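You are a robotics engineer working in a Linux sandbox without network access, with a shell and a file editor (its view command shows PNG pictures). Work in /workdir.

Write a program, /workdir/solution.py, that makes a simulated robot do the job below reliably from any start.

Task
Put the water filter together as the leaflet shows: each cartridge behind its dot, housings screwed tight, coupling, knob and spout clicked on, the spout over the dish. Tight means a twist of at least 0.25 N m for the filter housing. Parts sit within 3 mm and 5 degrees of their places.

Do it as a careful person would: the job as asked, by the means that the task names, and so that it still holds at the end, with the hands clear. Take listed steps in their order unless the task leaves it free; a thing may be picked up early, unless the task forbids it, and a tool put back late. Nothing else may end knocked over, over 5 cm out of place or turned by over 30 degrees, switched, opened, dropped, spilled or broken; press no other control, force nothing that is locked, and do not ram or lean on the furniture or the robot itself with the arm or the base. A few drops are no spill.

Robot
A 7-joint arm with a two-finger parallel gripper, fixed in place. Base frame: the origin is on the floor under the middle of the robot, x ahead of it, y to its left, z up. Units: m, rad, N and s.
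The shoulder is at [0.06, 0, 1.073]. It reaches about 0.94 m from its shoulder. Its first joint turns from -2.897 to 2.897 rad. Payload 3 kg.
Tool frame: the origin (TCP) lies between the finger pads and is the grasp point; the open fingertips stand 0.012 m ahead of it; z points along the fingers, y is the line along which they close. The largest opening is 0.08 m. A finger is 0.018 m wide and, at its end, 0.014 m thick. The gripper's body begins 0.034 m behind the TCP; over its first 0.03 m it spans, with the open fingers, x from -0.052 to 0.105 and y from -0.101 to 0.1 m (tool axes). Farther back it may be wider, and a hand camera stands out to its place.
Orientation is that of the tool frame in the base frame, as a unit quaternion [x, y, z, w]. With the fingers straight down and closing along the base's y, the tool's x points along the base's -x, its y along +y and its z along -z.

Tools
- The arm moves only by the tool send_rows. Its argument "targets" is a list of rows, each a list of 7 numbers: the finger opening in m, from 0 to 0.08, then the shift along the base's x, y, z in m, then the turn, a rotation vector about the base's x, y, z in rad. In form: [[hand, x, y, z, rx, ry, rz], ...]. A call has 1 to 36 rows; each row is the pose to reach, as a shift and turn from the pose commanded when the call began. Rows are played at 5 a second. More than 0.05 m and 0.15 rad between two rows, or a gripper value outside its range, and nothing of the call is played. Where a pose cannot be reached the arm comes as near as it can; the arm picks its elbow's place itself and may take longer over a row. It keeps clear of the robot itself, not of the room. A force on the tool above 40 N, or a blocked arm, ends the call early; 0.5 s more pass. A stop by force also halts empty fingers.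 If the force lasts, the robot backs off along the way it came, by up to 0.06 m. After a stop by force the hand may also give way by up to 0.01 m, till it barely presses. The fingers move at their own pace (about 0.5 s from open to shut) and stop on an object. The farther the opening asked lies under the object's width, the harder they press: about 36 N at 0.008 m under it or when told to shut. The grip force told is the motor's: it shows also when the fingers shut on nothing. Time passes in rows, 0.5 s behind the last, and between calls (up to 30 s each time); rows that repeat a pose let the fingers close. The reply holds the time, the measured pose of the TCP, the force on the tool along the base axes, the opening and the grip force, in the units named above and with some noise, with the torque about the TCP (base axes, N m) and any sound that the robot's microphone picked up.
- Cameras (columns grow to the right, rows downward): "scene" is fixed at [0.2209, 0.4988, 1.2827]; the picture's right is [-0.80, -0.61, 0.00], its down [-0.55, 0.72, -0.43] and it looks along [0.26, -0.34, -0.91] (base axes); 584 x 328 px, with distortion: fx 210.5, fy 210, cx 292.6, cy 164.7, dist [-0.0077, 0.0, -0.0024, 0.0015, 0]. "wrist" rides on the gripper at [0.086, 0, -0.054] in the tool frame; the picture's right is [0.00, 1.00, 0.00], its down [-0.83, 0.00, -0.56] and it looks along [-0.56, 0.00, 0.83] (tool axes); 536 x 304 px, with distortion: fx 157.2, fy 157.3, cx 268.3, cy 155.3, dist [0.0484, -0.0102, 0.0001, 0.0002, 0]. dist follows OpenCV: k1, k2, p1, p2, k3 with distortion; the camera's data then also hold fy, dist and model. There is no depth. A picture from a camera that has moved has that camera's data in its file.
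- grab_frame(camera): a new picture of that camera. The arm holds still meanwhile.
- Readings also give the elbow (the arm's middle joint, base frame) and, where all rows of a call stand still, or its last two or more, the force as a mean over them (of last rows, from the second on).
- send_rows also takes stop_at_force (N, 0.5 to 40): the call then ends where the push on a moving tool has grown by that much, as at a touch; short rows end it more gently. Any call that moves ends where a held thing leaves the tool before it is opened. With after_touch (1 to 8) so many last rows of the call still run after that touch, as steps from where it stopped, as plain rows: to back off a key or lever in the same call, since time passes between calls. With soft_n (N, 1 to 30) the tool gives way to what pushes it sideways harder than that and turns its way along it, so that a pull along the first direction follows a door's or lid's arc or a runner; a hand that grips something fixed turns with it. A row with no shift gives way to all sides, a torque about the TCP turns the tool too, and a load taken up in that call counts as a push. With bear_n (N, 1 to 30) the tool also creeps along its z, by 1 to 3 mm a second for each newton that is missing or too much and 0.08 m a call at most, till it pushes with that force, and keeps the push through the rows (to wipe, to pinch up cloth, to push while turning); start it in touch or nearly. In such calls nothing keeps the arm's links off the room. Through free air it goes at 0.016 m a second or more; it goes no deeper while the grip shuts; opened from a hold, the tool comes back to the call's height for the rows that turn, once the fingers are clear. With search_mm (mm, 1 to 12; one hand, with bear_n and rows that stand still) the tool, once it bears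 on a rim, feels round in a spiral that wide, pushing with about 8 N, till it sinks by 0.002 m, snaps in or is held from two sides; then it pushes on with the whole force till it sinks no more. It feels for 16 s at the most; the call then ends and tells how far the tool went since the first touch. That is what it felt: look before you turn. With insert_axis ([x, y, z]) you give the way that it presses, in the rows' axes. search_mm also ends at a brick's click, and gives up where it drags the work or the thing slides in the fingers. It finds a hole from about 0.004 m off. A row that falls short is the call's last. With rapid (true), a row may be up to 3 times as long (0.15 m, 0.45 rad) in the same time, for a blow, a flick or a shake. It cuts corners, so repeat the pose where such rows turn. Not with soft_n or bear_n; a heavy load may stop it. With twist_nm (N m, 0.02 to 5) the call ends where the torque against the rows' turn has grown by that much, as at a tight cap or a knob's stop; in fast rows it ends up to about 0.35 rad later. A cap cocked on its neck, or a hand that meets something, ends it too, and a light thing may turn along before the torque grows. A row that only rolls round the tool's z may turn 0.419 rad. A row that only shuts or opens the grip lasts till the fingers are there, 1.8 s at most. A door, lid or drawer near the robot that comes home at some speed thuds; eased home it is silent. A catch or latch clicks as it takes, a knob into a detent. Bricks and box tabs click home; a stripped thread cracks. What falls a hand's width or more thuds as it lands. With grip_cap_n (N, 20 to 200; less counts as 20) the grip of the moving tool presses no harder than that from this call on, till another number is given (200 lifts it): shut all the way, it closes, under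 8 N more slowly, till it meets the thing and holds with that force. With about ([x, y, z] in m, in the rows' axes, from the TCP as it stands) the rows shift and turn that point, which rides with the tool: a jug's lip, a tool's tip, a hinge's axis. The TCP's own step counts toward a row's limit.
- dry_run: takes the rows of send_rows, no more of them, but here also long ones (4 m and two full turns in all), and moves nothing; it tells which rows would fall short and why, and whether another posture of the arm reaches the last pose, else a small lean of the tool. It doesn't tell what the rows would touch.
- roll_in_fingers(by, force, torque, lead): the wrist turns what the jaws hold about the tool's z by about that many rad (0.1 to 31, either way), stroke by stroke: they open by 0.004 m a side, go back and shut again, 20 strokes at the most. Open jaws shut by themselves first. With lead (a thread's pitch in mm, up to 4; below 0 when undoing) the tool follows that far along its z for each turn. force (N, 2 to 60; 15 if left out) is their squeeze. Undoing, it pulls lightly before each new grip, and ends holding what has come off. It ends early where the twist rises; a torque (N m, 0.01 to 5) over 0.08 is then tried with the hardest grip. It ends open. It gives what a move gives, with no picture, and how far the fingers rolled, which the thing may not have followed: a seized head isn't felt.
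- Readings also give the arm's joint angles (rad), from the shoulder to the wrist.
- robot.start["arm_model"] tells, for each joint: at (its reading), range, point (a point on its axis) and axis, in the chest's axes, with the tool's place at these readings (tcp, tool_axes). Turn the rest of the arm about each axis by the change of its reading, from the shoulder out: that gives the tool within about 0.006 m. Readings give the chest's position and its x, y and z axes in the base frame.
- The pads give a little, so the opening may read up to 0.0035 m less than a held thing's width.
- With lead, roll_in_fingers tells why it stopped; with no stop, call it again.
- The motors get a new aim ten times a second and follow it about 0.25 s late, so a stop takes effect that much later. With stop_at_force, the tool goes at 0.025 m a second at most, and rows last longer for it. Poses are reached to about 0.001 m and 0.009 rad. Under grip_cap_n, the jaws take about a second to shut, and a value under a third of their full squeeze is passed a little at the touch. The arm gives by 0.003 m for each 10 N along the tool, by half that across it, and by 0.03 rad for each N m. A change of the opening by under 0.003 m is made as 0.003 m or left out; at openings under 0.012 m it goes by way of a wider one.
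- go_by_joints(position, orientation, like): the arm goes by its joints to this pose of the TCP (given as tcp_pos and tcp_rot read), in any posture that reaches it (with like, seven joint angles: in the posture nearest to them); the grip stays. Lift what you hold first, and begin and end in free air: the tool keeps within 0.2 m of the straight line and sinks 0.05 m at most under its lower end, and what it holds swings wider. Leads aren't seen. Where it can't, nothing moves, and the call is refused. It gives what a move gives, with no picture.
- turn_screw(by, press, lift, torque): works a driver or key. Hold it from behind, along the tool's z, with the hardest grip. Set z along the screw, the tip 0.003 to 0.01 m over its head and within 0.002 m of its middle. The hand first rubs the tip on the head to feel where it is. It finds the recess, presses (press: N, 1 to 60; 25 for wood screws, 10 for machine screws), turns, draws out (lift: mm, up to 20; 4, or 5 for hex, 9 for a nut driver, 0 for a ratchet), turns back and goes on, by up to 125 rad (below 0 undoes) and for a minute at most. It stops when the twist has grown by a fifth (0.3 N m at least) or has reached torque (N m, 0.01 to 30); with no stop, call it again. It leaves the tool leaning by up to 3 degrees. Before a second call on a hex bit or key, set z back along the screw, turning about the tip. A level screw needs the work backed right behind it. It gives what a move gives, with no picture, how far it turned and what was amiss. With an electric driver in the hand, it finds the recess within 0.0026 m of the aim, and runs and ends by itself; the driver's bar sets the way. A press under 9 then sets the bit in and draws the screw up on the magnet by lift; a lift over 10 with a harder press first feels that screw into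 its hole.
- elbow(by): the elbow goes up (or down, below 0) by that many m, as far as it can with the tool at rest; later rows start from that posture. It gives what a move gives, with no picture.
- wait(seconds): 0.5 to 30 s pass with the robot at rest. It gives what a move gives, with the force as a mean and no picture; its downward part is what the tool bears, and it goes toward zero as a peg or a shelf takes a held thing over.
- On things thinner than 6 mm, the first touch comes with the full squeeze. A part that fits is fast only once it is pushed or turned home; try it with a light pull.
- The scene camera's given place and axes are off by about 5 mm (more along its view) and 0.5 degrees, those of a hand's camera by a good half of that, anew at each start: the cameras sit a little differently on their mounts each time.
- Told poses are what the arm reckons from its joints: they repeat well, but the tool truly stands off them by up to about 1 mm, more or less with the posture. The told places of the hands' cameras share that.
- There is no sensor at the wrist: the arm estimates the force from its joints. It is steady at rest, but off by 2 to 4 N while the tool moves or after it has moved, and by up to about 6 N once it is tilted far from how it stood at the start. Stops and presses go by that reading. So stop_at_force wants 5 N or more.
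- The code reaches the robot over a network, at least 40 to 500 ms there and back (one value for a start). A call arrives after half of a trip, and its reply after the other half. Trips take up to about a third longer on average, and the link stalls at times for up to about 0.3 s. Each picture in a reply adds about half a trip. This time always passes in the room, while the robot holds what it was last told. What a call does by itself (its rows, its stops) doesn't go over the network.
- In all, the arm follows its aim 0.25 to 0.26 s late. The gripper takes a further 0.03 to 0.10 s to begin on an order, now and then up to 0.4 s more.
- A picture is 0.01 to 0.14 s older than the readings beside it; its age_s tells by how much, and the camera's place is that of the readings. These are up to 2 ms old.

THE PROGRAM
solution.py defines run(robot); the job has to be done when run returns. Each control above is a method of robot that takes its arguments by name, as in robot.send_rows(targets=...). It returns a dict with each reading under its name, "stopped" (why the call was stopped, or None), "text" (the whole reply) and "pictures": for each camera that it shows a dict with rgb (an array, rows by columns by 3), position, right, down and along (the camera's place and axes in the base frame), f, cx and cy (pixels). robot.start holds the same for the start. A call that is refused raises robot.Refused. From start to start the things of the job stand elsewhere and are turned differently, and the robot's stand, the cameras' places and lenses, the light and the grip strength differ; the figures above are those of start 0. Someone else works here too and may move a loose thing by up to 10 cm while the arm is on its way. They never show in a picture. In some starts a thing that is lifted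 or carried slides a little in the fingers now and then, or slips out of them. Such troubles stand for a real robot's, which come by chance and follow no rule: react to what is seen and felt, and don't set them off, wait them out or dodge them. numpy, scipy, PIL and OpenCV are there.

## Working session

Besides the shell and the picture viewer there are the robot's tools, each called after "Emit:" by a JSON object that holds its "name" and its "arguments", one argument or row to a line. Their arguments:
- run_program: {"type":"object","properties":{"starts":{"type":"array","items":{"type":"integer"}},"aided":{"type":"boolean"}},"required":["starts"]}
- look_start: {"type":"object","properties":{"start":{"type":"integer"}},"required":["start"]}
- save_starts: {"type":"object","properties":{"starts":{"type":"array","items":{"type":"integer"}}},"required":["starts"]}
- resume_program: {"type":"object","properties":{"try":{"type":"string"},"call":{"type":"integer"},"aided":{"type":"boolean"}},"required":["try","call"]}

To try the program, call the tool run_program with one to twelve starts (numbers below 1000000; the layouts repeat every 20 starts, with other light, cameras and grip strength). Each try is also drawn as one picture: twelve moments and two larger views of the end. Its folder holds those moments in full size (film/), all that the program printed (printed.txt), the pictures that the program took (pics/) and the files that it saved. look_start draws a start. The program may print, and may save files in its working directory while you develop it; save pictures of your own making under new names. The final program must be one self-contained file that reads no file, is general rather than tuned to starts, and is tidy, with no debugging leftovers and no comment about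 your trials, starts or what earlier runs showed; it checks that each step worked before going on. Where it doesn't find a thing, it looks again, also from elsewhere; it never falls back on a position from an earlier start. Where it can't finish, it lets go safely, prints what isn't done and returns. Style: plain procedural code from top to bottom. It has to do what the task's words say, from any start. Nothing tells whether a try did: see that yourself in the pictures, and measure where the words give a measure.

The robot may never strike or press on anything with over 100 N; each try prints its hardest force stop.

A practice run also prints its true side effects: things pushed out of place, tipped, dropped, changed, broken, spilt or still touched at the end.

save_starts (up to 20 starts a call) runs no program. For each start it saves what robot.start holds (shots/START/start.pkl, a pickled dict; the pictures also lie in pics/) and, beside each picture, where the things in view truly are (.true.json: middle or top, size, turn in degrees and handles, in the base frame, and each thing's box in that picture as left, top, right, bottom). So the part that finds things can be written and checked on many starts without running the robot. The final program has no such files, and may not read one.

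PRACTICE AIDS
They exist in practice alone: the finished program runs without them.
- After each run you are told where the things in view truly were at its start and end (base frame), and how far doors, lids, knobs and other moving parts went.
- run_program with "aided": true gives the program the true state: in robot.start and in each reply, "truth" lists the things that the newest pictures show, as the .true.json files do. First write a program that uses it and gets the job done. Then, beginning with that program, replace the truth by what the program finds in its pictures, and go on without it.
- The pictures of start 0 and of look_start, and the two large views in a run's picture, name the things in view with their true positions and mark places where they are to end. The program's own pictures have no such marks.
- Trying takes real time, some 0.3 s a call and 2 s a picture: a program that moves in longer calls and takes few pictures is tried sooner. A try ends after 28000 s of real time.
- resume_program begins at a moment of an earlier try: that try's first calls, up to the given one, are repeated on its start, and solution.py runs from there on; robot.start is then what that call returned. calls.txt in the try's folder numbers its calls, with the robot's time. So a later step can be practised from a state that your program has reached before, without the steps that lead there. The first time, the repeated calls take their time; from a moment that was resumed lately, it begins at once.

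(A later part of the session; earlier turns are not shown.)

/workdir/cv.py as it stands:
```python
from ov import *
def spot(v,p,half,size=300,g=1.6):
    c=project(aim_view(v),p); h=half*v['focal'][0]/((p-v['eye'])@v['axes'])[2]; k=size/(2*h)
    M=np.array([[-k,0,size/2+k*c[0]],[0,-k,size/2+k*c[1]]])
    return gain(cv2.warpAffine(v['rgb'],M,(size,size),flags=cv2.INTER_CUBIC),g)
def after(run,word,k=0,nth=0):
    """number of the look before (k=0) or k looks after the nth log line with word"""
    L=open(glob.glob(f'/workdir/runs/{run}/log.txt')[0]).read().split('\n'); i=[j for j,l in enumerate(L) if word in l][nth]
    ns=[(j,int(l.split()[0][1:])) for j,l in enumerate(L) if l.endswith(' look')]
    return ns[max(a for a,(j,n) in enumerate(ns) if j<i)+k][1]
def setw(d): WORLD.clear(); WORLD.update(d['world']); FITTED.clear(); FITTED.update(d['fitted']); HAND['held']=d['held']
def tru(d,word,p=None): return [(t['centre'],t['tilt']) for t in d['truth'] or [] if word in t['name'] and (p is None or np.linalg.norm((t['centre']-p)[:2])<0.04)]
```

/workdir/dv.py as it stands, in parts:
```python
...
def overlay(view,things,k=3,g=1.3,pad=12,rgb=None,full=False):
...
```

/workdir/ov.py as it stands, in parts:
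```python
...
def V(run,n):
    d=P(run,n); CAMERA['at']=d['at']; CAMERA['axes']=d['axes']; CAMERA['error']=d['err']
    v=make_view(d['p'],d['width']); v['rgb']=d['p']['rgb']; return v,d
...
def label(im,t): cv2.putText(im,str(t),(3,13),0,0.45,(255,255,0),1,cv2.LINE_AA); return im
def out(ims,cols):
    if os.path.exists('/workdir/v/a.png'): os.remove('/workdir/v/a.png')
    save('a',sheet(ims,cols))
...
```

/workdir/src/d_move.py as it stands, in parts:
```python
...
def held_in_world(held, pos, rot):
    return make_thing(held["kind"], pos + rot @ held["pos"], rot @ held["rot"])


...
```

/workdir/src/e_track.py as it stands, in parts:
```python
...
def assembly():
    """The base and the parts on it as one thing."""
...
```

Emit:
{"name": "run_program", "arguments": {
  "starts": [20,23,27,29,30,31,32,33,35,37,38,39],
  "aided": true
}}

```text
start 20: the program ran to its end; ended at 1325 s after 827 calls; force stops 0; side effects: none; picture: runs/033_start20/film.png
truly, at the start (base frame, m): water filter base middle [0.464, 0.142, 0.744], turned -86.0 degrees; housing seal middle [0.297, 0.552, 0.734], turned -2.0 degrees; sediment cartridge middle [0.371, 0.384, 0.775], turned -2.0 degrees; cartridge cap middle [0.318, -0.104, 0.733], turned -5.0 degrees; housing seal middle [0.294, 0.467, 0.734], turned -2.0 degrees; carbon cartridge middle [0.376, 0.544, 0.775], turned -2.0 degrees; cartridge cap middle [0.312, -0.174, 0.733], turned -5.0 degrees; housing seal middle [0.291, 0.382, 0.734], turned -2.0 degrees; ceramic cartridge middle [0.374, 0.464, 0.775], turned -2.0 degrees; cartridge cap middle [0.306, -0.243, 0.733], turned -5.0 degrees; drip dish middle [0.392, -0.12, 0.733], turned -5.0 degrees; drip grille middle [0.382, -0.24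, 0.736], turned -5.0 degrees; filter housing middle [0.457, 0.546, 0.79], turned -2.0 degrees; filter housing middle [0.453, 0.461, 0.79], turned -2.0 degrees; filter housing middle [0.45, 0.376, 0.79], turned -2.0 degrees; inlet coupling middle [0.471, -0.112, 0.738], turned -5.0 degrees
truly, at the end (base frame, m): water filter base middle [0.464, 0.142, 0.744], turned -87.0 degrees; housing seal middle [0.492, 0.238, 0.752], turned -24.0 degrees; sediment cartridge middle [0.491, 0.238, 0.801], turned -19.0 degrees; cartridge cap middle [0.492, 0.238, 0.851], turned 21.0 degrees; housing seal middle [0.496, 0.157, 0.752], turned 36.0 degrees; carbon cartridge middle [0.497, 0.157, 0.801], turned 63.0 degrees; cartridge cap middle [0.496, 0.157, 0.851], turned 22.0 degrees; housing seal middle [0.501, 0.078, 0.752], turned 35.0 degrees; ceramic cartridge middle [0.502, 0.077, 0.801], turned 36.0 degrees; cartridge cap middle [0.501, 0.078, 0.851], turned 29.0 degrees; drip dish middle [0.426, 0.012, 0.737], turned -117.0 degrees; drip grille middle [0.426, 0.013, 0.746], turned 36.0 degrees; filter housing middle [0.491, 0.237, 0.82], turned 122.0 degrees; filter housing middle [0.495, 0.157, 0.82], turned 128.0 degrees; filter housing middle [0.5, 0.077, 0.82], turned 133.0 degrees; inlet coupling middle [0.488, 0.287, 0.764], turned 121.0 degrees
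The water filter is put together.

start 23: the program crashed; ended at 2502 s after 1501 calls; force stops 0; side effects: none; picture: runs/033_start23/film.png
truly, at the start (base frame, m): water filter base middle [0.396, 0.464, 0.744], turned -40.0 degrees; housing seal middle [0.0, 0.636, 0.734], turned 45.0 degrees; sediment cartridge middle [0.173, 0.576, 0.775], turned 45.0 degrees; cartridge cap middle [0.485, 0.14, 0.733], turned 47.0 degrees; housing seal middle [0.06, 0.576, 0.734], turned 45.0 degrees; carbon cartridge middle [0.06, 0.689, 0.775], turned 45.0 degrees; cartridge cap middle [0.535, 0.092, 0.733], turned 47.0 degrees; housing seal middle [0.12, 0.516, 0.734], turned 45.0 degrees; ceramic cartridge middle [0.117, 0.633, 0.775], turned 45.0 degrees; cartridge cap middle [0.586, 0.044, 0.733], turned 47.0 degrees; drip dish middle [0.544, 0.188, 0.733], turned 47.0 degrees; drip grille middle [0.631, 0.106, 0.736], turned 47.0 degrees; filter housing middle [0.113, 0.75, 0.79], turned 45.0 degrees; filter housing middle [0.173, 0.689, 0.79], turned 45.0 degrees; filter housing middle [0.233, 0.629, 0.79], turned 45.0 degrees; inlet coupling middle [0.587, 0.255, 0.738], turned 47.0 degrees
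truly, at the end (base frame, m): water filter base middle [0.397, 0.464, 0.744], turned -40.0 degrees; sediment cartridge middle [0.347, 0.549, 0.801], turned 47.0 degrees; cartridge cap middle [0.347, 0.549, 0.851], turned 64.0 degrees; carbon cartridge middle [0.408, 0.498, 0.801], turned 111.0 degrees; cartridge cap middle [0.408, 0.498, 0.851], turned 57.0 degrees; ceramic cartridge middle [0.469, 0.448, 0.801], turned 71.0 degrees; drip dish middle [0.466, 0.348, 0.737], turned 136.0 degrees; drip grille middle [0.467, 0.349, 0.746], turned -33.0 degrees; filter housing middle [0.113, 0.749, 0.79], turned 45.0 degrees; filter housing middle [0.173, 0.689, 0.79], turned 45.0 degrees; filter housing middle [0.469, 0.447, 0.82], turned -165.0 degrees; inlet coupling middle [0.307, 0.581, 0.764], turned 103.0 degrees; tap knob middle [0.502, 0.391, 0.762], turned -51.0 degrees; tap spout middle [0.631, 0.193, 0.81], turned -43.0 degrees; housing tray middle [0.12, 0.636, 0.726], turned -45.0 degrees
housing 2: the housing 2 doesn't stay in view
housing 2: the housing 2 doesn't stay in view
housing 2: the housing 2 doesn't stay in view
housing 2: the housing 2 doesn't stay in view
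time cap

start 27: the program crashed; ended at 2501 s after 1864 calls; force stops 0; side effects: none; picture: runs/033_start27/film.png
truly, at the start (base frame, m): water filter base middle [0.404, 0.243, 0.744], turned -94.0 degrees; housing seal middle [0.247, 0.666, 0.734], turned -1.0 degrees; sediment cartridge middle [0.324, 0.5, 0.775], turned -1.0 degrees; cartridge cap middle [0.242, -0.033, 0.733], turned 6.0 degrees; housing seal middle [0.246, 0.581, 0.734], turned -1.0 degrees; carbon cartridge middle [0.327, 0.66, 0.775], turned -1.0 degrees; cartridge cap middle [0.25, -0.103, 0.733], turned 6.0 degrees; housing seal middle [0.244, 0.496, 0.734], turned -1.0 degrees; ceramic cartridge middle [0.326, 0.58, 0.775], turned -1.0 degrees; cartridge cap middle [0.258, -0.172, 0.733], turned 6.0 degrees; drip dish middle [0.319, -0.035, 0.733], turned 6.0 degrees; drip grille middle [0.332, -0.154, 0.736], turned 6.0 degrees; filter housing middle [0.407, 0.664, 0.79], turned -1.0 degrees; filter housing middle [0.405, 0.579, 0.79], turned -1.0 degrees; filter housing middle [0.404, 0.494, 0.79], turned -1.0 degrees; inlet coupling middle [0.395, -0.011, 0.738], turned 6.0 degrees
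truly, at the end (base frame, m): water filter base middle [0.403, 0.243, 0.744], turned -94.0 degrees; housing seal middle [0.441, 0.335, 0.752], turned -24.0 degrees; sediment cartridge middle [0.44, 0.333, 0.801], turned -7.0 degrees; cartridge cap middle [0.439, 0.333, 0.851], turned 19.0 degrees; housing seal middle [0.436, 0.254, 0.752], turned 11.0 degrees; carbon cartridge middle [0.436, 0.255, 0.801], turned 48.0 degrees; cartridge cap middle [0.436, 0.255, 0.851], turned 31.0 degrees; housing seal middle [0.431, 0.175, 0.752], turned 9.0 degrees; ceramic cartridge middle [0.43, 0.175, 0.801], turned 21.0 degrees; cartridge cap middle [0.43, 0.175, 0.851], turned 28.0 degrees; drip dish middle [0.349, 0.119, 0.737], turned 10.0 degrees; drip grille middle [0.349, 0.118, 0.746], turned 63.0 degrees; filter housing middle [0.407, 0.664, 0.79], turned -1.0 degrees; filter housing middle [0.406, 0.579, 0.79], turned -1.0 degrees; filter housing middle [0.431, 0.174, 0.82], turned 113.0 degrees; inlet coupling middle [0.444, 0.384, 0.764], turned 92.0 degrees
housing 2: the housing 2 doesn't stay in view
housing 2: the housing 2 doesn't stay in view
housing 2: the housing 2 doesn't stay in view
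housing 2: the housing 2 doesn't stay in view
housing 2: the housing 2 doesn't stay in view
time cap

start 29: the program ran to its end; ended at 1964 s after 1060 calls; force stops 0; side effects: none; picture: runs/033_start29/film.png
truly, at the start (base frame, m): water filter base middle [0.579, 0.298, 0.744], turned -102.0 degrees; housing seal middle [0.4, 0.7, 0.734], turned 0.0 degrees; sediment cartridge middle [0.48, 0.535, 0.775], turned 0.0 degrees; cartridge cap middle [0.401, 0.047, 0.733], turned -5.0 degrees; housing seal middle [0.4, 0.615, 0.734], turned 0.0 degrees; carbon cartridge middle [0.48, 0.695, 0.775], turned 0.0 degrees; cartridge cap middle [0.395, -0.023, 0.733], turned -5.0 degrees; housing seal middle [0.4, 0.53, 0.734], turned 0.0 degrees; ceramic cartridge middle [0.48, 0.615, 0.775], turned 0.0 degrees; cartridge cap middle [0.39, -0.093, 0.733], turned -5.0 degrees; drip dish middle [0.476, 0.031, 0.733], turned -5.0 degrees; drip grille middle [0.466, -0.089, 0.736], turned -5.0 degrees; filter housing middle [0.56, 0.7, 0.79], turned 0.0 degrees; filter housing middle [0.56, 0.615, 0.79], turned 0.0 degrees; filter housing middle [0.56, 0.53, 0.79], turned 0.0 degrees; inlet coupling middle [0.555, 0.04, 0.738], turned -5.0 degrees
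truly, at the end (base frame, m): water filter base middle [0.579, 0.299, 0.744], turned -102.0 degrees; sediment cartridge middle [0.63, 0.385, 0.801], turned -48.0 degrees; cartridge cap middle [0.631, 0.384, 0.851], turned -25.0 degrees; cartridge cap middle [0.614, 0.306, 0.851], turned -13.0 degrees; ceramic cartridge middle [0.597, 0.228, 0.801], turned 22.0 degrees; cartridge cap middle [0.597, 0.229, 0.851], turned 0.0 degrees; drip dish middle [0.508, 0.184, 0.737], turned -21.0 degrees; drip grille middle [0.507, 0.184, 0.746], turned -19.0 degrees; filter housing middle [0.63, 0.383, 0.82], turned 107.0 degrees; filter housing middle [0.613, 0.305, 0.82], turned 111.0 degrees; filter housing middle [0.596, 0.227, 0.82], turned 115.0 degrees; tap knob middle [0.562, 0.172, 0.762], turned -33.0 degrees; tap spout middle [0.726, -0.007, 0.737], turned 95.0 degrees; tap parts tray middle [0.662, -0.057, 0.731], turned 77.0 degrees
spout: the base isn't to be seen
spout: the base isn't to be seen
spout: the base isn't to be seen
spout: the fingers met something on the way to the spout
spout: the fingers didn't close on the spout as they should
spout: the fingers didn't close on the spout as they should
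Not done: spout

start 30: the program ran to its end; ended at 1458 s after 759 calls; force stops 1, the hardest at 53 N; side effects: none; picture: runs/033_start30/film.png
truly, at the start (base frame, m): water filter base middle [0.451, 0.155, 0.744], turned -98.0 degrees; housing seal middle [0.249, 0.567, 0.734], turned 4.0 degrees; sediment cartridge middle [0.341, 0.409, 0.775], turned 4.0 degrees; cartridge cap middle [0.241, -0.148, 0.733], turned 7.0 degrees; housing seal middle [0.255, 0.483, 0.734], turned 4.0 degrees; carbon cartridge middle [0.329, 0.568, 0.775], turned 4.0 degrees; cartridge cap middle [0.249, -0.217, 0.733], turned 7.0 degrees; housing seal middle [0.262, 0.398, 0.734], turned 4.0 degrees; ceramic cartridge middle [0.335, 0.489, 0.775], turned 4.0 degrees; cartridge cap middle [0.258, -0.287, 0.733], turned 7.0 degrees; drip dish middle [0.317, -0.148, 0.733], turned 7.0 degrees; drip grille middle [0.332, -0.268, 0.736], turned 7.0 degrees; filter housing middle [0.408, 0.579, 0.79], turned 4.0 degrees; filter housing middle [0.415, 0.495, 0.79], turned 4.0 degrees; filter housing middle [0.421, 0.41, 0.79], turned 4.0 degrees; inlet coupling middle [0.393, -0.124, 0.738], turned 7.0 degrees
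truly, at the end (base frame, m): water filter base middle [0.452, 0.156, 0.744], turned -99.0 degrees; housing seal middle [0.499, 0.244, 0.752], turned -34.0 degrees; sediment cartridge middle [0.499, 0.243, 0.801], turned -29.0 degrees; cartridge cap middle [0.499, 0.243, 0.851], turned 23.0 degrees; housing seal middle [0.487, 0.165, 0.752], turned 19.0 degrees; carbon cartridge middle [0.487, 0.165, 0.801], turned 52.0 degrees; cartridge cap middle [0.487, 0.164, 0.851], turned 17.0 degrees; housing seal middle [0.475, 0.085, 0.752], turned -38.0 degrees; ceramic cartridge middle [0.475, 0.085, 0.801], turned 26.0 degrees; cartridge cap middle [0.475, 0.085, 0.851], turned 8.0 degrees; drip dish middle [0.388, 0.037, 0.737], turned 27.0 degrees; drip grille middle [0.388, 0.037, 0.746], turned 44.0 degrees; filter housing middle [0.498, 0.243, 0.82], turned 111.0 degrees; filter housing middle [0.486, 0.164, 0.82], turned 117.0 degrees; filter housing middle [0.474, 0.085, 0.82], turned 121.0 degrees; inlet coupling middle [0.506, 0.293, 0.764], turned 62.0 degrees
The water filter is put together.

start 31: the program ran to its end; ended at 2068 s after 1444 calls; force stops 0; side effects: none; picture: runs/033_start31/film.png
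truly, at the start (base frame, m): water filter base middle [0.436, 0.255, 0.744], turned -94.0 degrees; housing seal middle [0.249, 0.664, 0.734], turned 3.0 degrees; sediment cartridge middle [0.339, 0.504, 0.775], turned 3.0 degrees; cartridge cap middle [0.232, -0.012, 0.733], turned 2.0 degrees; housing seal middle [0.254, 0.579, 0.734], turned 3.0 degrees; carbon cartridge middle [0.329, 0.664, 0.775], turned 3.0 degrees; cartridge cap middle [0.234, -0.082, 0.733], turned 2.0 degrees; housing seal middle [0.259, 0.494, 0.734], turned 3.0 degrees; ceramic cartridge middle [0.334, 0.584, 0.775], turned 3.0 degrees; cartridge cap middle [0.237, -0.152, 0.733], turned 2.0 degrees; drip dish middle [0.309, -0.02, 0.733], turned 2.0 degrees; drip grille middle [0.312, -0.14, 0.736], turned 2.0 degrees; filter housing middle [0.408, 0.673, 0.79], turned 3.0 degrees; filter housing middle [0.414, 0.589, 0.79], turned 3.0 degrees; filter housing middle [0.419, 0.504, 0.79], turned 3.0 degrees; inlet coupling middle [0.386, -0.002, 0.738], turned 2.0 degrees
truly, at the end (base frame, m): water filter base middle [0.436, 0.254, 0.744], turned -94.0 degrees; housing seal middle [0.476, 0.345, 0.752], turned -37.0 degrees; sediment cartridge middle [0.476, 0.345, 0.801], turned -19.0 degrees; cartridge cap middle [0.475, 0.345, 0.851], turned 16.0 degrees; housing seal middle [0.47, 0.265, 0.752], turned -36.0 degrees; carbon cartridge middle [0.47, 0.266, 0.801], turned 52.0 degrees; cartridge cap middle [0.47, 0.267, 0.851], turned 37.0 degrees; housing seal middle [0.464, 0.185, 0.752], turned 25.0 degrees; ceramic cartridge middle [0.464, 0.185, 0.801], turned 24.0 degrees; cartridge cap middle [0.464, 0.186, 0.851], turned 38.0 degrees; drip dish middle [0.38, 0.13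, 0.737], turned 41.0 degrees; drip grille middle [0.381, 0.13, 0.746], turned -19.0 degrees; filter housing middle [0.475, 0.345, 0.82], turned 110.0 degrees; filter housing middle [0.469, 0.265, 0.82], turned 113.0 degrees; filter housing middle [0.463, 0.185, 0.82], turned 118.0 degrees; inlet coupling middle [0.479, 0.394, 0.764], turned 178.0 degrees
housing 3: the housing 3 doesn't stay in view
housing 3: the housing 3 doesn't stay in view
housing 3: the housing 3 doesn't stay in view
The water filter is put together.

start 32: the program ran to its end; ended at 1510 s after 898 calls; force stops 0; side effects: none; picture: runs/033_start32/film.png
truly, at the start (base frame, m): water filter base middle [0.601, 0.207, 0.744], turned -92.0 degrees; housing seal middle [0.408, 0.623, 0.734], turned -2.0 degrees; sediment cartridge middle [0.483, 0.456, 0.775], turned -2.0 degrees; cartridge cap middle [0.402, -0.061, 0.733], turned -1.0 degrees; housing seal middle [0.406, 0.538, 0.734], turned -2.0 degrees; carbon cartridge middle [0.488, 0.616, 0.775], turned -2.0 degrees; cartridge cap middle [0.401, -0.131, 0.733], turned -1.0 degrees; housing seal middle [0.403, 0.453, 0.734], turned -2.0 degrees; ceramic cartridge middle [0.486, 0.536, 0.775], turned -2.0 degrees; cartridge cap middle [0.4, -0.201, 0.733], turned -1.0 degrees; drip dish middle [0.478, -0.072, 0.733], turned -1.0 degrees; drip grille middle [0.477, -0.192, 0.736], turned -1.0 degrees; filter housing middle [0.568, 0.619, 0.79], turned -2.0 degrees; filter housing middle [0.566, 0.534, 0.79], turned -2.0 degrees; filter housing middle [0.563, 0.449, 0.79], turned -2.0 degrees; inlet coupling middle [0.556, -0.057, 0.738], turned -1.0 degrees
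truly, at the end (base frame, m): water filter base middle [0.601, 0.209, 0.744], turned -93.0 degrees; housing seal middle [0.639, 0.3, 0.752], turned -21.0 degrees; sediment cartridge middle [0.639, 0.301, 0.801], turned -36.0 degrees; cartridge cap middle [0.64, 0.301, 0.851], turned 8.0 degrees; housing seal middle [0.635, 0.22, 0.752], turned -15.0 degrees; carbon cartridge middle [0.635, 0.221, 0.801], turned 61.0 degrees; cartridge cap middle [0.636, 0.221, 0.851], turned 18.0 degrees; housing seal middle [0.631, 0.14, 0.752], turned 12.0 degrees; ceramic cartridge middle [0.631, 0.141, 0.801], turned 19.0 degrees; cartridge cap middle [0.632, 0.142, 0.851], turned 12.0 degrees; drip dish middle [0.55, 0.083, 0.737], turned 81.0 degrees; drip grille middle [0.55, 0.084, 0.746], turned -155.0 degrees; filter housing middle [0.638, 0.3, 0.82], turned 118.0 degrees; filter housing middle [0.634, 0.22, 0.82], turned 124.0 degrees; filter housing middle [0.631, 0.14, 0.82], turned 129.0 degrees; inlet coupling middle [0.64, 0.35, 0.764], turned 151.0 degrees
grille: the grille slipped out of the fingers
cap 1: the cap 1 doesn't sit in its place
The water filter is put together.

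start 33: the program ran to its end; ended at 1293 s after 749 calls; force stops 0; side effects: none; picture: runs/033_start33/film.png
truly, at the start (base frame, m): water filter base middle [0.501, 0.308, 0.744], turned -93.0 degrees; housing seal middle [0.309, 0.715, 0.734], turned -5.0 degrees; sediment cartridge middle [0.374, 0.543, 0.775], turned -5.0 degrees; cartridge cap middle [0.291, 0.055, 0.733], turned 0.0 degrees; housing seal middle [0.301, 0.63, 0.734], turned -5.0 degrees; carbon cartridge middle [0.388, 0.702, 0.775], turned -5.0 degrees; cartridge cap middle [0.291, -0.015, 0.733], turned 0.0 degrees; housing seal middle [0.294, 0.545, 0.734], turned -5.0 degrees; ceramic cartridge middle [0.381, 0.623, 0.775], turned -5.0 degrees; cartridge cap middle [0.291, -0.085, 0.733], turned 0.0 degrees; drip dish middle [0.367, 0.045, 0.733], turned 0.0 degrees; drip grille middle [0.367, -0.075, 0.736], turned 0.0 degrees; filter housing middle [0.468, 0.7, 0.79], turned -5.0 degrees; filter housing middle [0.461, 0.616, 0.79], turned -5.0 degrees; filter housing middle [0.453, 0.531, 0.79], turned -5.0 degrees; inlet coupling middle [0.445, 0.06, 0.738], turned 0.0 degrees
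truly, at the end (base frame, m): water filter base middle [0.501, 0.309, 0.744], turned -93.0 degrees; housing seal middle [0.538, 0.401, 0.752], turned -28.0 degrees; sediment cartridge middle [0.537, 0.4, 0.801], turned -23.0 degrees; cartridge cap middle [0.538, 0.4, 0.851], turned -1.0 degrees; housing seal middle [0.535, 0.32, 0.752], turned -30.0 degrees; carbon cartridge middle [0.534, 0.32, 0.801], turned 62.0 degrees; cartridge cap middle [0.534, 0.321, 0.851], turned 16.0 degrees; housing seal middle [0.531, 0.241, 0.752], turned 24.0 degrees; ceramic cartridge middle [0.53, 0.241, 0.801], turned 20.0 degrees; cartridge cap middle [0.53, 0.242, 0.851], turned 33.0 degrees; drip dish middle [0.45, 0.183, 0.737], turned -10.0 degrees; drip grille middle [0.451, 0.183, 0.746], turned -4.0 degrees; filter housing middle [0.538, 0.4, 0.82], turned 124.0 degrees; filter housing middle [0.534, 0.32, 0.82], turned 108.0 degrees; filter housing middle [0.531, 0.24, 0.82], turned 113.0 degrees; inlet coupling middle [0.54, 0.45, 0.764], turned -173.0 degrees
The water filter is put together.

start 35: the program ran to its end; ended at 1403 s after 790 calls; force stops 0; side effects: none; picture: runs/033_start35/film.png
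truly, at the start (base frame, m): water filter base middle [0.565, 0.154, 0.744], turned -82.0 degrees; housing seal middle [0.401, 0.566, 0.734], turned -1.0 degrees; sediment cartridge middle [0.477, 0.4, 0.775], turned -1.0 degrees; cartridge cap middle [0.388, -0.119, 0.733], turned 0.0 degrees; housing seal middle [0.399, 0.481, 0.734], turned -1.0 degrees; carbon cartridge middle [0.48, 0.559, 0.775], turned -1.0 degrees; cartridge cap middle [0.388, -0.189, 0.733], turned 0.0 degrees; housing seal middle [0.397, 0.396, 0.734], turned -1.0 degrees; ceramic cartridge middle [0.479, 0.48, 0.775], turned -1.0 degrees; cartridge cap middle [0.387, -0.259, 0.733], turned 0.0 degrees; drip dish middle [0.464, -0.129, 0.733], turned 0.0 degrees; drip grille middle [0.463, -0.249, 0.736], turned 0.0 degrees; filter housing middle [0.561, 0.563, 0.79], turned -1.0 degrees; filter housing middle [0.559, 0.478, 0.79], turned -1.0 degrees; filter housing middle [0.557, 0.393, 0.79], turned -1.0 degrees; inlet coupling middle [0.542, -0.115, 0.738], turned 0.0 degrees
truly, at the end (base frame, m): water filter base middle [0.565, 0.154, 0.744], turned -82.0 degrees; housing seal middle [0.584, 0.252, 0.752], turned -21.0 degrees; sediment cartridge middle [0.583, 0.252, 0.801], turned -23.0 degrees; cartridge cap middle [0.583, 0.252, 0.851], turned 27.0 degrees; housing seal middle [0.595, 0.173, 0.752], turned -8.0 degrees; carbon cartridge middle [0.596, 0.172, 0.801], turned 59.0 degrees; cartridge cap middle [0.596, 0.172, 0.851], turned 6.0 degrees; housing seal middle [0.607, 0.093, 0.752], turned 37.0 degrees; ceramic cartridge middle [0.607, 0.094, 0.801], turned 35.0 degrees; cartridge cap middle [0.608, 0.094, 0.851], turned 18.0 degrees; drip dish middle [0.539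, 0.021, 0.737], turned 101.0 degrees; drip grille middle [0.539, 0.02, 0.746], turned -80.0 degrees; filter housing middle [0.583, 0.251, 0.82], turned 134.0 degrees; filter housing middle [0.595, 0.172, 0.82], turned 139.0 degrees; filter housing middle [0.606, 0.093, 0.82], turned 144.0 degrees; inlet coupling middle [0.576, 0.301, 0.764], turned 141.0 degrees
The water filter is put together.

start 37: the program ran to its end; ended at 1355 s after 847 calls; force stops 0; side effects: none; picture: runs/033_start37/film.png
truly, at the start (base frame, m): water filter base middle [0.516, 0.255, 0.744], turned -96.0 degrees; housing seal middle [0.341, 0.695, 0.734], turned -1.0 degrees; sediment cartridge middle [0.417, 0.528, 0.775], turned -1.0 degrees; cartridge cap middle [0.338, 0.016, 0.733], turned -1.0 degrees; housing seal middle [0.339, 0.61, 0.734], turned -1.0 degrees; carbon cartridge middle [0.421, 0.688, 0.775], turned -1.0 degrees; cartridge cap middle [0.337, -0.054, 0.733], turned -1.0 degrees; housing seal middle [0.337, 0.525, 0.734], turned -1.0 degrees; ceramic cartridge middle [0.419, 0.608, 0.775], turned -1.0 degrees; cartridge cap middle [0.335, -0.124, 0.733], turned -1.0 degrees; drip dish middle [0.414, 0.004, 0.733], turned -1.0 degrees; drip grille middle [0.411, -0.116, 0.736], turned -1.0 degrees; filter housing middle [0.501, 0.692, 0.79], turned -1.0 degrees; filter housing middle [0.499, 0.607, 0.79], turned -1.0 degrees; filter housing middle [0.497, 0.522, 0.79], turned -1.0 degrees; inlet coupling middle [0.492, 0.018, 0.738], turned -1.0 degrees
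truly, at the end (base frame, m): water filter base middle [0.515, 0.254, 0.744], turned -96.0 degrees; housing seal middle [0.558, 0.343, 0.752], turned -35.0 degrees; sediment cartridge middle [0.558, 0.344, 0.801], turned -19.0 degrees; cartridge cap middle [0.558, 0.343, 0.851], turned -11.0 degrees; housing seal middle [0.549, 0.264, 0.752], turned -37.0 degrees; carbon cartridge middle [0.549, 0.264, 0.801], turned 51.0 degrees; cartridge cap middle [0.549, 0.264, 0.851], turned 5.0 degrees; housing seal middle [0.541, 0.184, 0.752], turned -143.0 degrees; ceramic cartridge middle [0.54, 0.184, 0.801], turned 24.0 degrees; cartridge cap middle [0.54, 0.184, 0.851], turned 18.0 degrees; drip dish middle [0.456, 0.132, 0.737], turned -7.0 degrees; drip grille middle [0.456, 0.132, 0.746], turned 0.0 degrees; filter housing middle [0.557, 0.343, 0.82], turned 124.0 degrees; filter housing middle [0.548, 0.263, 0.82], turned 112.0 degrees; filter housing middle [0.54, 0.184, 0.82], turned 117.0 degrees; inlet coupling middle [0.562, 0.392, 0.764], turned -12.0 degrees
seal 3: the seal 3 slipped out of the fingers
The water filter is put together.

start 38: the program ran to its end; ended at 1318 s after 813 calls; force stops 0; side effects: none; picture: runs/033_start38/film.png
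truly, at the start (base frame, m): water filter base middle [0.457, 0.159, 0.744], turned -92.0 degrees; housing seal middle [0.263, 0.569, 0.734], turned 0.0 degrees; sediment cartridge middle [0.341, 0.403, 0.775], turned 0.0 degrees; cartridge cap middle [0.242, -0.108, 0.733], turned 8.0 degrees; housing seal middle [0.262, 0.484, 0.734], turned 0.0 degrees; carbon cartridge middle [0.343, 0.563, 0.775], turned 0.0 degrees; cartridge cap middle [0.252, -0.177, 0.733], turned 8.0 degrees; housing seal middle [0.261, 0.399, 0.734], turned 0.0 degrees; ceramic cartridge middle [0.342, 0.483, 0.775], turned 0.0 degrees; cartridge cap middle [0.262, -0.246, 0.733], turned 8.0 degrees; drip dish middle [0.319, -0.107, 0.733], turned 8.0 degrees; drip grille middle [0.336, -0.226, 0.736], turned 8.0 degrees; filter housing middle [0.423, 0.567, 0.79], turned 0.0 degrees; filter housing middle [0.422, 0.482, 0.79], turned 0.0 degrees; filter housing middle [0.421, 0.397, 0.79], turned 0.0 degrees; inlet coupling middle [0.394, -0.081, 0.738], turned 8.0 degrees
truly, at the end (base frame, m): water filter base middle [0.456, 0.159, 0.744], turned -93.0 degrees; housing seal middle [0.493, 0.251, 0.752], turned -37.0 degrees; sediment cartridge middle [0.493, 0.251, 0.801], turned -14.0 degrees; cartridge cap middle [0.494, 0.251, 0.851], turned 36.0 degrees; housing seal middle [0.49, 0.17, 0.752], turned -35.0 degrees; carbon cartridge middle [0.49, 0.17, 0.801], turned 54.0 degrees; cartridge cap middle [0.49, 0.17, 0.851], turned 33.0 degrees; housing seal middle [0.486, 0.09, 0.752], turned 27.0 degrees; ceramic cartridge middle [0.486, 0.09, 0.801], turned 28.0 degrees; cartridge cap middle [0.487, 0.09, 0.851], turned 4.0 degrees; drip dish middle [0.404, 0.033, 0.737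], turned 28.0 degrees; drip grille middle [0.404, 0.033, 0.746], turned 60.0 degrees; filter housing middle [0.493, 0.25, 0.82], turned 114.0 degrees; filter housing middle [0.489, 0.17, 0.82], turned 117.0 degrees; filter housing middle [0.485, 0.09, 0.82], turned 124.0 degrees; inlet coupling middle [0.495, 0.3, 0.764], turned 139.0 degrees
The water filter is put together.

start 39: the program ran to its end; ended at 1773 s after 877 calls; force stops 2, the hardest at 51 N; side effects: none; picture: runs/033_start39/film.png
truly, at the start (base frame, m): water filter base middle [0.401, 0.295, 0.744], turned -84.0 degrees; housing seal middle [0.251, 0.701, 0.734], turned -1.0 degrees; sediment cartridge middle [0.329, 0.535, 0.775], turned -1.0 degrees; cartridge cap middle [0.247, 0.013, 0.733], turned -2.0 degrees; housing seal middle [0.25, 0.616, 0.734], turned -1.0 degrees; carbon cartridge middle [0.331, 0.695, 0.775], turned -1.0 degrees; cartridge cap middle [0.244, -0.057, 0.733], turned -2.0 degrees; housing seal middle [0.249, 0.531, 0.734], turned -1.0 degrees; ceramic cartridge middle [0.33, 0.615, 0.775], turned -1.0 degrees; cartridge cap middle [0.241, -0.127, 0.733], turned -2.0 degrees; drip dish middle [0.322, 0.0, 0.733], turned -2.0 degrees; drip grille middle [0.318, -0.119, 0.736], turned -2.0 degrees; filter housing middle [0.411, 0.699, 0.79], turned -1.0 degrees; filter housing middle [0.41, 0.614, 0.79], turned -1.0 degrees; filter housing middle [0.409, 0.529, 0.79], turned -1.0 degrees; inlet coupling middle [0.401, 0.012, 0.738], turned -2.0 degrees
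truly, at the end (base frame, m): water filter base middle [0.4, 0.295, 0.744], turned -84.0 degrees; sediment cartridge middle [0.421, 0.391, 0.801], turned -13.0 degrees; carbon cartridge middle [0.43, 0.311, 0.801], turned 56.0 degrees; ceramic cartridge middle [0.439, 0.232, 0.801], turned 29.0 degrees; drip dish middle [0.37, 0.163, 0.737], turned 4.0 degrees; drip grille middle [0.37, 0.163, 0.746], turned 29.0 degrees; filter housing middle [0.422, 0.391, 0.82], turned 115.0 degrees; filter housing middle [0.431, 0.311, 0.82], turned 119.0 degrees; filter housing middle [0.44, 0.232, 0.82], turned 123.0 degrees; inlet coupling middle [0.417, 0.441, 0.764], turned -34.0 degrees; tap spout middle [0.518, -0.161, 0.732], turned 73.0 degrees; tap parts tray middle [0.37, -0.12, 0.731], turned -39.0 degrees
spout: the base isn't to be seen
spout: the arm stopped: stopped in row 2: the force on the tool passed its limit at 51 N (the readings are from after the stop); the commanded pose is now the measured one
spout: the base isn't to be seen
spout: the arm stopped: stopped in row 3: the force on the tool passed its limit at 50 N (the readings are from after the stop); the commanded pose is now the measured one
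spout: the part doesn't go into its seat
spout: the part doesn't line up with its seat
Not done: spout
```

```bash
cd /workdir; for s in 23 27; do awk '/===== housing 2/{on=1} on' runs/033_start$s/log.txt | grep -v "^#.*send_" | head -42 | cut -c1-120 | sed 's/^ *//' | tr '\n' ';'; echo; echo; done; for s in 29 39; do awk '/===== spout/{on=1} on' runs/033_start$s/log.txt | grep -v "^#.*send_" | grep -v "^    part" | head -50 | cut -c1-130 | sed 's/^ *//' | tr '\n' ';'; echo; echo; done
```

```text
===== housing 2;plan 0 [0.0, 0.0, 0.0] [1.4, 0.7, 0.0, 1.6, -0.0, 0.8, 0.0];travel 0 1;#630 go_by  t1130 p[0.1734, 0.6888, 0.9484] F[-5.8, -2.0, -1.8] T[0.38, -0.61, 0.1] w0.0599 q[1.4, 0.6, 0.0, 1.6, -0.0, ;#633 look;part housing 2 [0.4, 0.0] 0.5;part housing 3 [0.7, -0.1] 0.46;#635 look;part housing 2 [-0.4, -0.2] 0.26;SEARCHED housing 2 [-0.4, -0.2, 0.0] 0.26 0.26;plan 0 [0.0, 0.0, 0.0] [1.4, 0.6, 0.0, 1.6, -0.0, 1.0, 1.0];travel 0 1;#638 go_by  t1143 p[0.1728, 0.6886, 0.9481] F[-3.6, -1.3, 2.1] T[0.2, -0.17, 0.05] w0.0799 q[1.4, 0.6, 0.0, 1.6, -0.0, 1;#641 look;plan 0 [0.0, 0.0, 0.0] [1.4, 0.6, 0.0, 1.6, -0.0, 1.0, 0.0];travel 0 1;#643 go_by  t1150 p[0.173, 0.689, 0.9479] F[-4.0, 0.6, -0.8] T[0.02, -0.27, 0.12] w0.0799 q[1.4, 0.6, 0.0, 1.6, -0.0, 1.;#646 look;plan 0 [0.0, 0.0, 0.0] [1.4, 0.6, 0.0, 1.6, -0.0, 1.0, -1.0];travel 0 1;#648 go_by  t1157 p[0.1731, 0.6887, 0.9477] F[-3.2, -2.2, 0.0] T[0.26, -0.34, 0.18] w0.0799 q[1.4, 0.6, 0.0, 1.6, -0.0, ;#651 look;NEAR housing 2 [0.1724, 0.6893, 0.7897] 0 0.491 [([0.173, 0.689, 0.79], 0)];FOUND housing 2 [0.1724, 0.6891, 0.724] 0;plan 0 [0.0, 0.0, 0.0] [1.4, 0.7, 0.0, 1.6, -0.0, 0.8, 0.0];travel 0 1;#653 go_by  t1166 p[0.1724, 0.6894, 0.9482] F[-2.9, -0.4, -1.9] T[0.14, -0.27, -0.04] w0.0799 q[1.4, 0.6, 0.0, 1.6, -0.0;#656 look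;part housing 2 [0.2, -0.3] 0.49;part housing 3 [-0.3, -0.1] 0.47;#658 look;part housing 2 [-0.3, 0.3] 0.26;SEARCHED housing 2 [-69.5, 77.4, 0.0] 0.26 0.27;plan 0 [0.0, 0.0, 0.0] [1.4, 0.6, 0.0, 1.6, -0.0, 1.0, 1.0];travel 0 1;#661 go_by  t1179 p[0.1726, 0.6889, 0.9481] F[-2.6, 0.7, -0.6] T[-0.09, -0.23, 0.05] w0.0799 q[1.4, 0.6, 0.0, 1.6, -0.0,;#664 look;plan 0 [0.0, 0.0, 0.0] [1.4, 0.6, 0.0, 1.6, -0.0, 1.0, 0.0];travel 0 1;#666 go_by  t1186 p[0.1731, 0.6889, 0.948] F[-3.6, -2.0, 0.2] T[0.18, -0.36, 0.02] w0.0799 q[1.4, 0.6, 0.0, 1.6, -0.0, 1;#669 look;plan 0 [0.0, 0.0, 0.0] [1.4, 0.6, 0.0, 1.6, -0.0, 1.0, -1.0];

===== housing 2;plan 0 [0.0, 0.0, 0.0] [1.0, 0.7, -0.0, 1.7, -0.0, 0.8, -0.0];travel 0 1;#764 go_by  t1139 p[0.4047, 0.5797, 0.9481] F[0.9, 2.0, 1.3] T[-0.09, 0.14, 0.04] w0.0604 q[1.0, 0.5, 0.0, 1.7, -0.0, 1.;#767 look;part housing 2 [0.5, 0.1] 0.41;part housing 3 [0.2, -0.8] 0.46;#769 look;part housing 2 [0.1, 0.2] 0.31;SEARCHED housing 2 [0.1, 0.2, 0.0] 0.31 0.31;plan 0 [0.0, 0.0, 0.0] [1.0, 0.5, -0.0, 1.7, -0.0, 0.9, 1.0];travel 0 1;#772 go_by  t1149 p[0.4056, 0.5799, 0.9486] F[-0.2, 1.3, 1.4] T[0.18, 0.06, 0.06] w0.0801 q[1.0, 0.5, 0.0, 1.7, -0.0, 1.;#775 look;plan 0 [0.0, 0.0, 0.0] [1.0, 0.5, -0.0, 1.7, -0.0, 0.9, -0.0];travel 0 1;#777 go_by  t1154 p[0.4054, 0.5796, 0.9483] F[1.3, 1.4, 0.5] T[-0.12, 0.25, 0.16] w0.0801 q[1.0, 0.5, 0.0, 1.7, -0.0, 1.;#780 look;plan 0 [0.0, 0.0, 0.0] [1.0, 0.5, -0.0, 1.7, -0.0, 0.9, -1.0];travel 0 1;#782 go_by  t1160 p[0.4054, 0.5795, 0.948] F[1.2, 1.5, -0.3] T[-0.06, 0.24, 0.05] w0.0801 q[1.0, 0.5, 0.1, 1.7, -0.0, 1.;#785 look;NEAR housing 2 [0.4044, 0.5812, 0.7909] 2 0.4502 [([0.406, 0.579, 0.79], 0)];FOUND housing 2 [0.4056, 0.5795, 0.724] 0;plan 0 [0.0, 0.0, 0.0] [1.0, 0.7, -0.0, 1.7, -0.0, 0.8, -0.0];travel 0 1;#787 go_by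  t1167 p[0.4053, 0.5793, 0.9481] F[0.4, 0.5, 0.7] T[-0.07, 0.1, 0.11] w0.0801 q[1.0, 0.5, -0.0, 1.7, 0.0, 1.0;#790 look;part housing 2 [0.1, 0.1] 0.37;part housing 3 [0.0, 0.4] 0.46;#792 look;part housing 2 [-0.3, -0.0] 0.29;SEARCHED housing 2 [-0.3, -0.0, 0.0] 0.29 0.29;plan 0 [0.0, 0.0, 0.0] [1.0, 0.5, -0.0, 1.7, -0.0, 0.9, 1.0];travel 0 1;#795 go_by  t1177 p[0.4055, 0.5801, 0.9482] F[1.0, 2.4, 0.2] T[-0.11, 0.21, 0.09] w0.0801 q[1.0, 0.5, -0.0, 1.7, 0.0, 1.;#798 look;plan 0 [0.0, 0.0, 0.0] [1.0, 0.5, -0.0, 1.7, -0.0, 0.9, -0.0];travel 0 1;#800 go_by  t1182 p[0.4059, 0.5794, 0.9482] F[1.3, 3.0, 0.5] T[-0.29, 0.27, 0.18] w0.0801 q[1.0, 0.5, 0.0, 1.7, -0.0, 1.;#803 look;plan 0 [0.0, 0.0, 0.0] [1.0, 0.5, -0.0, 1.7, -0.0, 0.9, -1.0];

===== spout;plan 0 [0.0, 0.0, 0.0] [0.1, 0.2, 0.0, 2.1, -0.0, 0.9, 1.6];travel 0 1;#803 go_by  t1447 p[0.6415, 0.0338, 0.9715] F[0.1, 3.1, -0.2] T[-0.26, 0.09, 0.06] w0.0596 q[0.1, 0.2, -0.1, 2.1, 0.0, 0.9, 1.6] ;#805 look;plan 0 [0.0, 0.0, 0.0] [-0.1, 0.3, -0.0, 2.2, -0.0, 0.7, -0.3];travel 0 1;#806 go_by  t1452 p[0.5996, -0.0357, 0.9482] F[-0.7, 2.4, -0.1] T[-0.09, -0.08, 0.07] w0.0596 q[-0.1, 0.2, 0.0, 2.2, -0.0, 0.9, -0;#809 look;#811 look;#816 look;grip [0.2, -0.4, -0.0] [-0.0, 0.003, 0.0] 0.68 0.29 ;plan 0 [0.0, 0.0, 0.0] [0.3, 0.3, 0.0, 2.1, 0.0, 0.7, -2.6];travel 0 1;#820 go_by  t1474 p[0.6082, 0.1612, 1.0823] F[-1.2, -0.2, -3.4] T[-0.01, 0.09, -0.01] w0.0118 q[0.3, 0.1, 0.0, 2.0, 0.0, 1.1, -2.6;#822 look;held [0.1, 0.2, -5.7] [-0.0, 0.001, 0.0] 0.27 0.15 0.24 ;base [-0.9, 5.0] -0.35 0.13;BASE SEARCHED [0.6318, 0.3821, 0.72] 0.1619;TROUBLE the base isn't to be seen;===== spout;plan 0 [0.0, 0.0, 0.0] [0.3, 0.3, 0.0, 2.1, 0.0, 0.7, -2.7];travel 0 1;#823 go_by  t1499 p[0.6088, 0.1612, 1.0771] F[-1.5, 2.1, -2.0] T[-0.21, -0.08, 0.03] w0.0118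 q[0.3, 0.1, 0.0, 2.0, 0.0, 1.1, -2.7];#825 look;held [-0.4, -0.1, -0.6] [0.0, -0.003, -0.0] 0.34 0.15 0.24 ;base [0.6, -0.7] 0.19 0.15;BASE SEARCHED [0.7101, 0.3966, 0.72] 0.155;TROUBLE the base isn't to be seen;===== spout;plan 0 [0.0, 0.0, 0.0] [0.3, 0.3, 0.0, 2.1, 0.0, 0.7, -2.6];travel 0 1;#826 go_by  t1524 p[0.608, 0.1609, 1.0755] F[-1.0, 2.5, -2.2] T[-0.25, -0.08, -0.02] w0.0118 q[0.3, 0.1, 0.0, 2.0, 0.0, 1.1, -2.6];#828 look;held [-0.1, -0.2, -3.2] [0.0, -0.0, -0.0] 0.32 0.15 0.18 ;base [0.4, -0.4] 0.02 0.14;BASE SEARCHED [0.6198, 0.3031, 0.72] 0.155;TROUBLE the base isn't to be seen;===== spout;#829 look;held [-0.2, -0.2, -2.9] [0.0, -0.001, -0.0] 0.36 0.15 0.18 ;SET DOWN [0.5897, -0.0398, 0.8601] -1;plan 0 [0.0, 0.0, 0.0] [-0.1, 0.3, 0.0, 2.3, -0.0, 0.6, -3.2];travel 0 1;#830 go_by  t1550 p[0.5897, -0.04, 1.0701] F[-0.2, 2.5, -3.4] T[-0.25, 0.1, 0.04] w0.0118 q[0.1, -0.0, -0.2, 2.1, -0.0, 1.1, -3.2];#833 look;held [-0.1, -0.7, -7.8] [0.001, -0.0, -0.0] 0.31 0.14 0.15 ;#837 look;held [0.2, 0.1, 0.3] [0.0, 0.001, -0.0] 0.19 0.12 0.21 ;letting go [3.1, -0.5, 6.3];

===== spout;plan 0 [0.0, 0.0, 0.0] [0.0, -0.2, -0.0, 2.6, -0.0, 0.8, 1.5];travel 0 1;#724 go_by  t1483 p[0.4896, 0.0118, 0.9713] F[0.3, 0.1, -1.0] T[0.01, 0.17, -0.1] w0.0602 q[0.0, -0.2, 0.0, 2.6, 0.0, 0.8, 1.5] ;#726 look;plan 0 [0.0, 0.0, 0.0] [-0.2, -0.0, 0.0, 2.7, -0.1, 0.5, -0.4];travel 0 1;#727 go_by  t1489 p[0.4487, -0.0612, 0.9489] F[-0.5, -0.1, -3.2] T[-0.11, 0.14, -0.08] w0.0602 q[-0.1, -0.2, -0.0, 2.7, -0.1, 0.8,;#730 look;#732 look;#737 look;grip [1.1, -0.1, -0.0] [0.001, 0.01, -0.0] 0.75 0.31 ;plan 0 [0.0, 0.0, 0.0] [0.4, 0.0, -0.0, 2.6, 0.0, 0.6, -2.9];travel 0 1;#741 go_by  t1514 p[0.4723, 0.1746, 1.0824] F[0.7, -2.3, -3.6] T[0.25, 0.17, -0.02] w0.0118 q[0.4, -0.3, -0.0, 2.4, 0.0, 1.1, -2.8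;#743 look;held [0.5, -0.1, 0.4] [0.001, 0.003, -0.0] 0.46 0.23 0.23 ;base [0.1, -1.0] 0.29 0.26;BASE SEARCHED [0.4318, 0.3113, 0.72] 0.2574;TROUBLE the base isn't to be seen;===== spout;plan 0 [0.0, 0.0, 0.0] [0.4, 0.0, -0.0, 2.6, 0.0, 0.6, -2.9];travel 0 1;#744 go_by  t1539 p[0.4723, 0.1748, 1.0825] F[0.4, -2.5, -4.2] T[0.31, 0.16, 0.04] w0.0118 q[0.4, -0.3, -0.0, 2.4, -0.0, 1.1, -2.9;#746 look;held [-0.4, -0.5, -5.4] [0.001, -0.003, -0.0] 0.33 0.22 0.22 ;base [-0.3, -1.2] 0.21 0.27;#748 look;held [0.2, 0.0, -7.5] [-0.0, 0.002, 0.0] 0.37 0.24 0.25 ;base [0.0, -0.1] 0.06 0.29;miss [-1.7, -2.3, -39.0] [-0.0, -0.0, 0.001];TROUBLE the arm stopped: stopped in row 2: the force on the tool passed its limit at 51 N (the readings are from after the sto;===== spout;plan 0.13 [0.0, 0.0, 0.0] [-0.2, 0.1, 0.6, 2.6, -0.1, 0.5, -2.8];travel 0 1;#753 go_by  t1554 p[0.4727, 0.1737, 1.0697] F[1.4, -0.6, -3.1] T[0.16, 0.27, 0.02] w0.0118 q[-0.1, -0.3, 0.5, 2.4, 0.2, 1.1, -3.0];#755 look;held [-0.4, -0.1, -7.3] [0.0, -0.002, -0.0] 0.34 0.19 0.17 ;base [-0.0, -0.1] -0.13 0.25;BASE SEARCHED [0.4315, 0.3108, 0.72] 0.2518;TROUBLE the base isn't to be seen;===== spout;#756 look;held [-0.1, -0.2, 0.4] [0.001, -0.001, -0.0] 0.32 0.16 0.16 ;SET DOWN [0.4395, -0.0641, 0.8523] -1;plan 0.16 [0.0, 0.0, 0.0] [-0.7, 0.0, 0.5, 2.8, 0.0, 0.4, -2.5];travel 0 1;#757 go_by  t1580 p[0.4393, -0.0646, 1.0623] F[-0.4, 0.5, -3.6] T[0.01, -0.18, 0.03] w0.0118 q[-0.6, -0.5, 0.4, 2.6, 0.2, 1.1, -2.;#760 look;held [-0.0, -0.2, -5.0] [0.0, 0.0, -0.0] 0.25 0.19 0.22 ;
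```

```bash
cd /workdir && ls -la --time-style=full-iso runs/033_start20/log.txt runs/033_start27/log.txt runs/033_start29/log.txt | cut -c30-; cat > t.py <<'EOF'
from cv import *
ims=[]
for run,n in (('033_start29',822),('033_start39',743),('033_start20',after('033_start20','===== spout',5)),('033_start39',748)):
    v,d=V(run,n); setw(d)
    held=held_in_world(d['held'],v['tcp'],v['tool'])
    im=overlay(v,[assembly(),held],k=2,full=True,rgb=v['rgb'],g=1.1)
    ims.append(label(im[:, 136:936].copy(),f'{run} {n}'))
out(ims,2)
EOF
python t.py
```

```text
53 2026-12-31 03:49:58.544240119 +0000 runs/033_start20/log.txt
04 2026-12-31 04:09:50.038951392 +0000 runs/033_start27/log.txt
62 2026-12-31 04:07:37.951117064 +0000 runs/033_start29/log.txt
```

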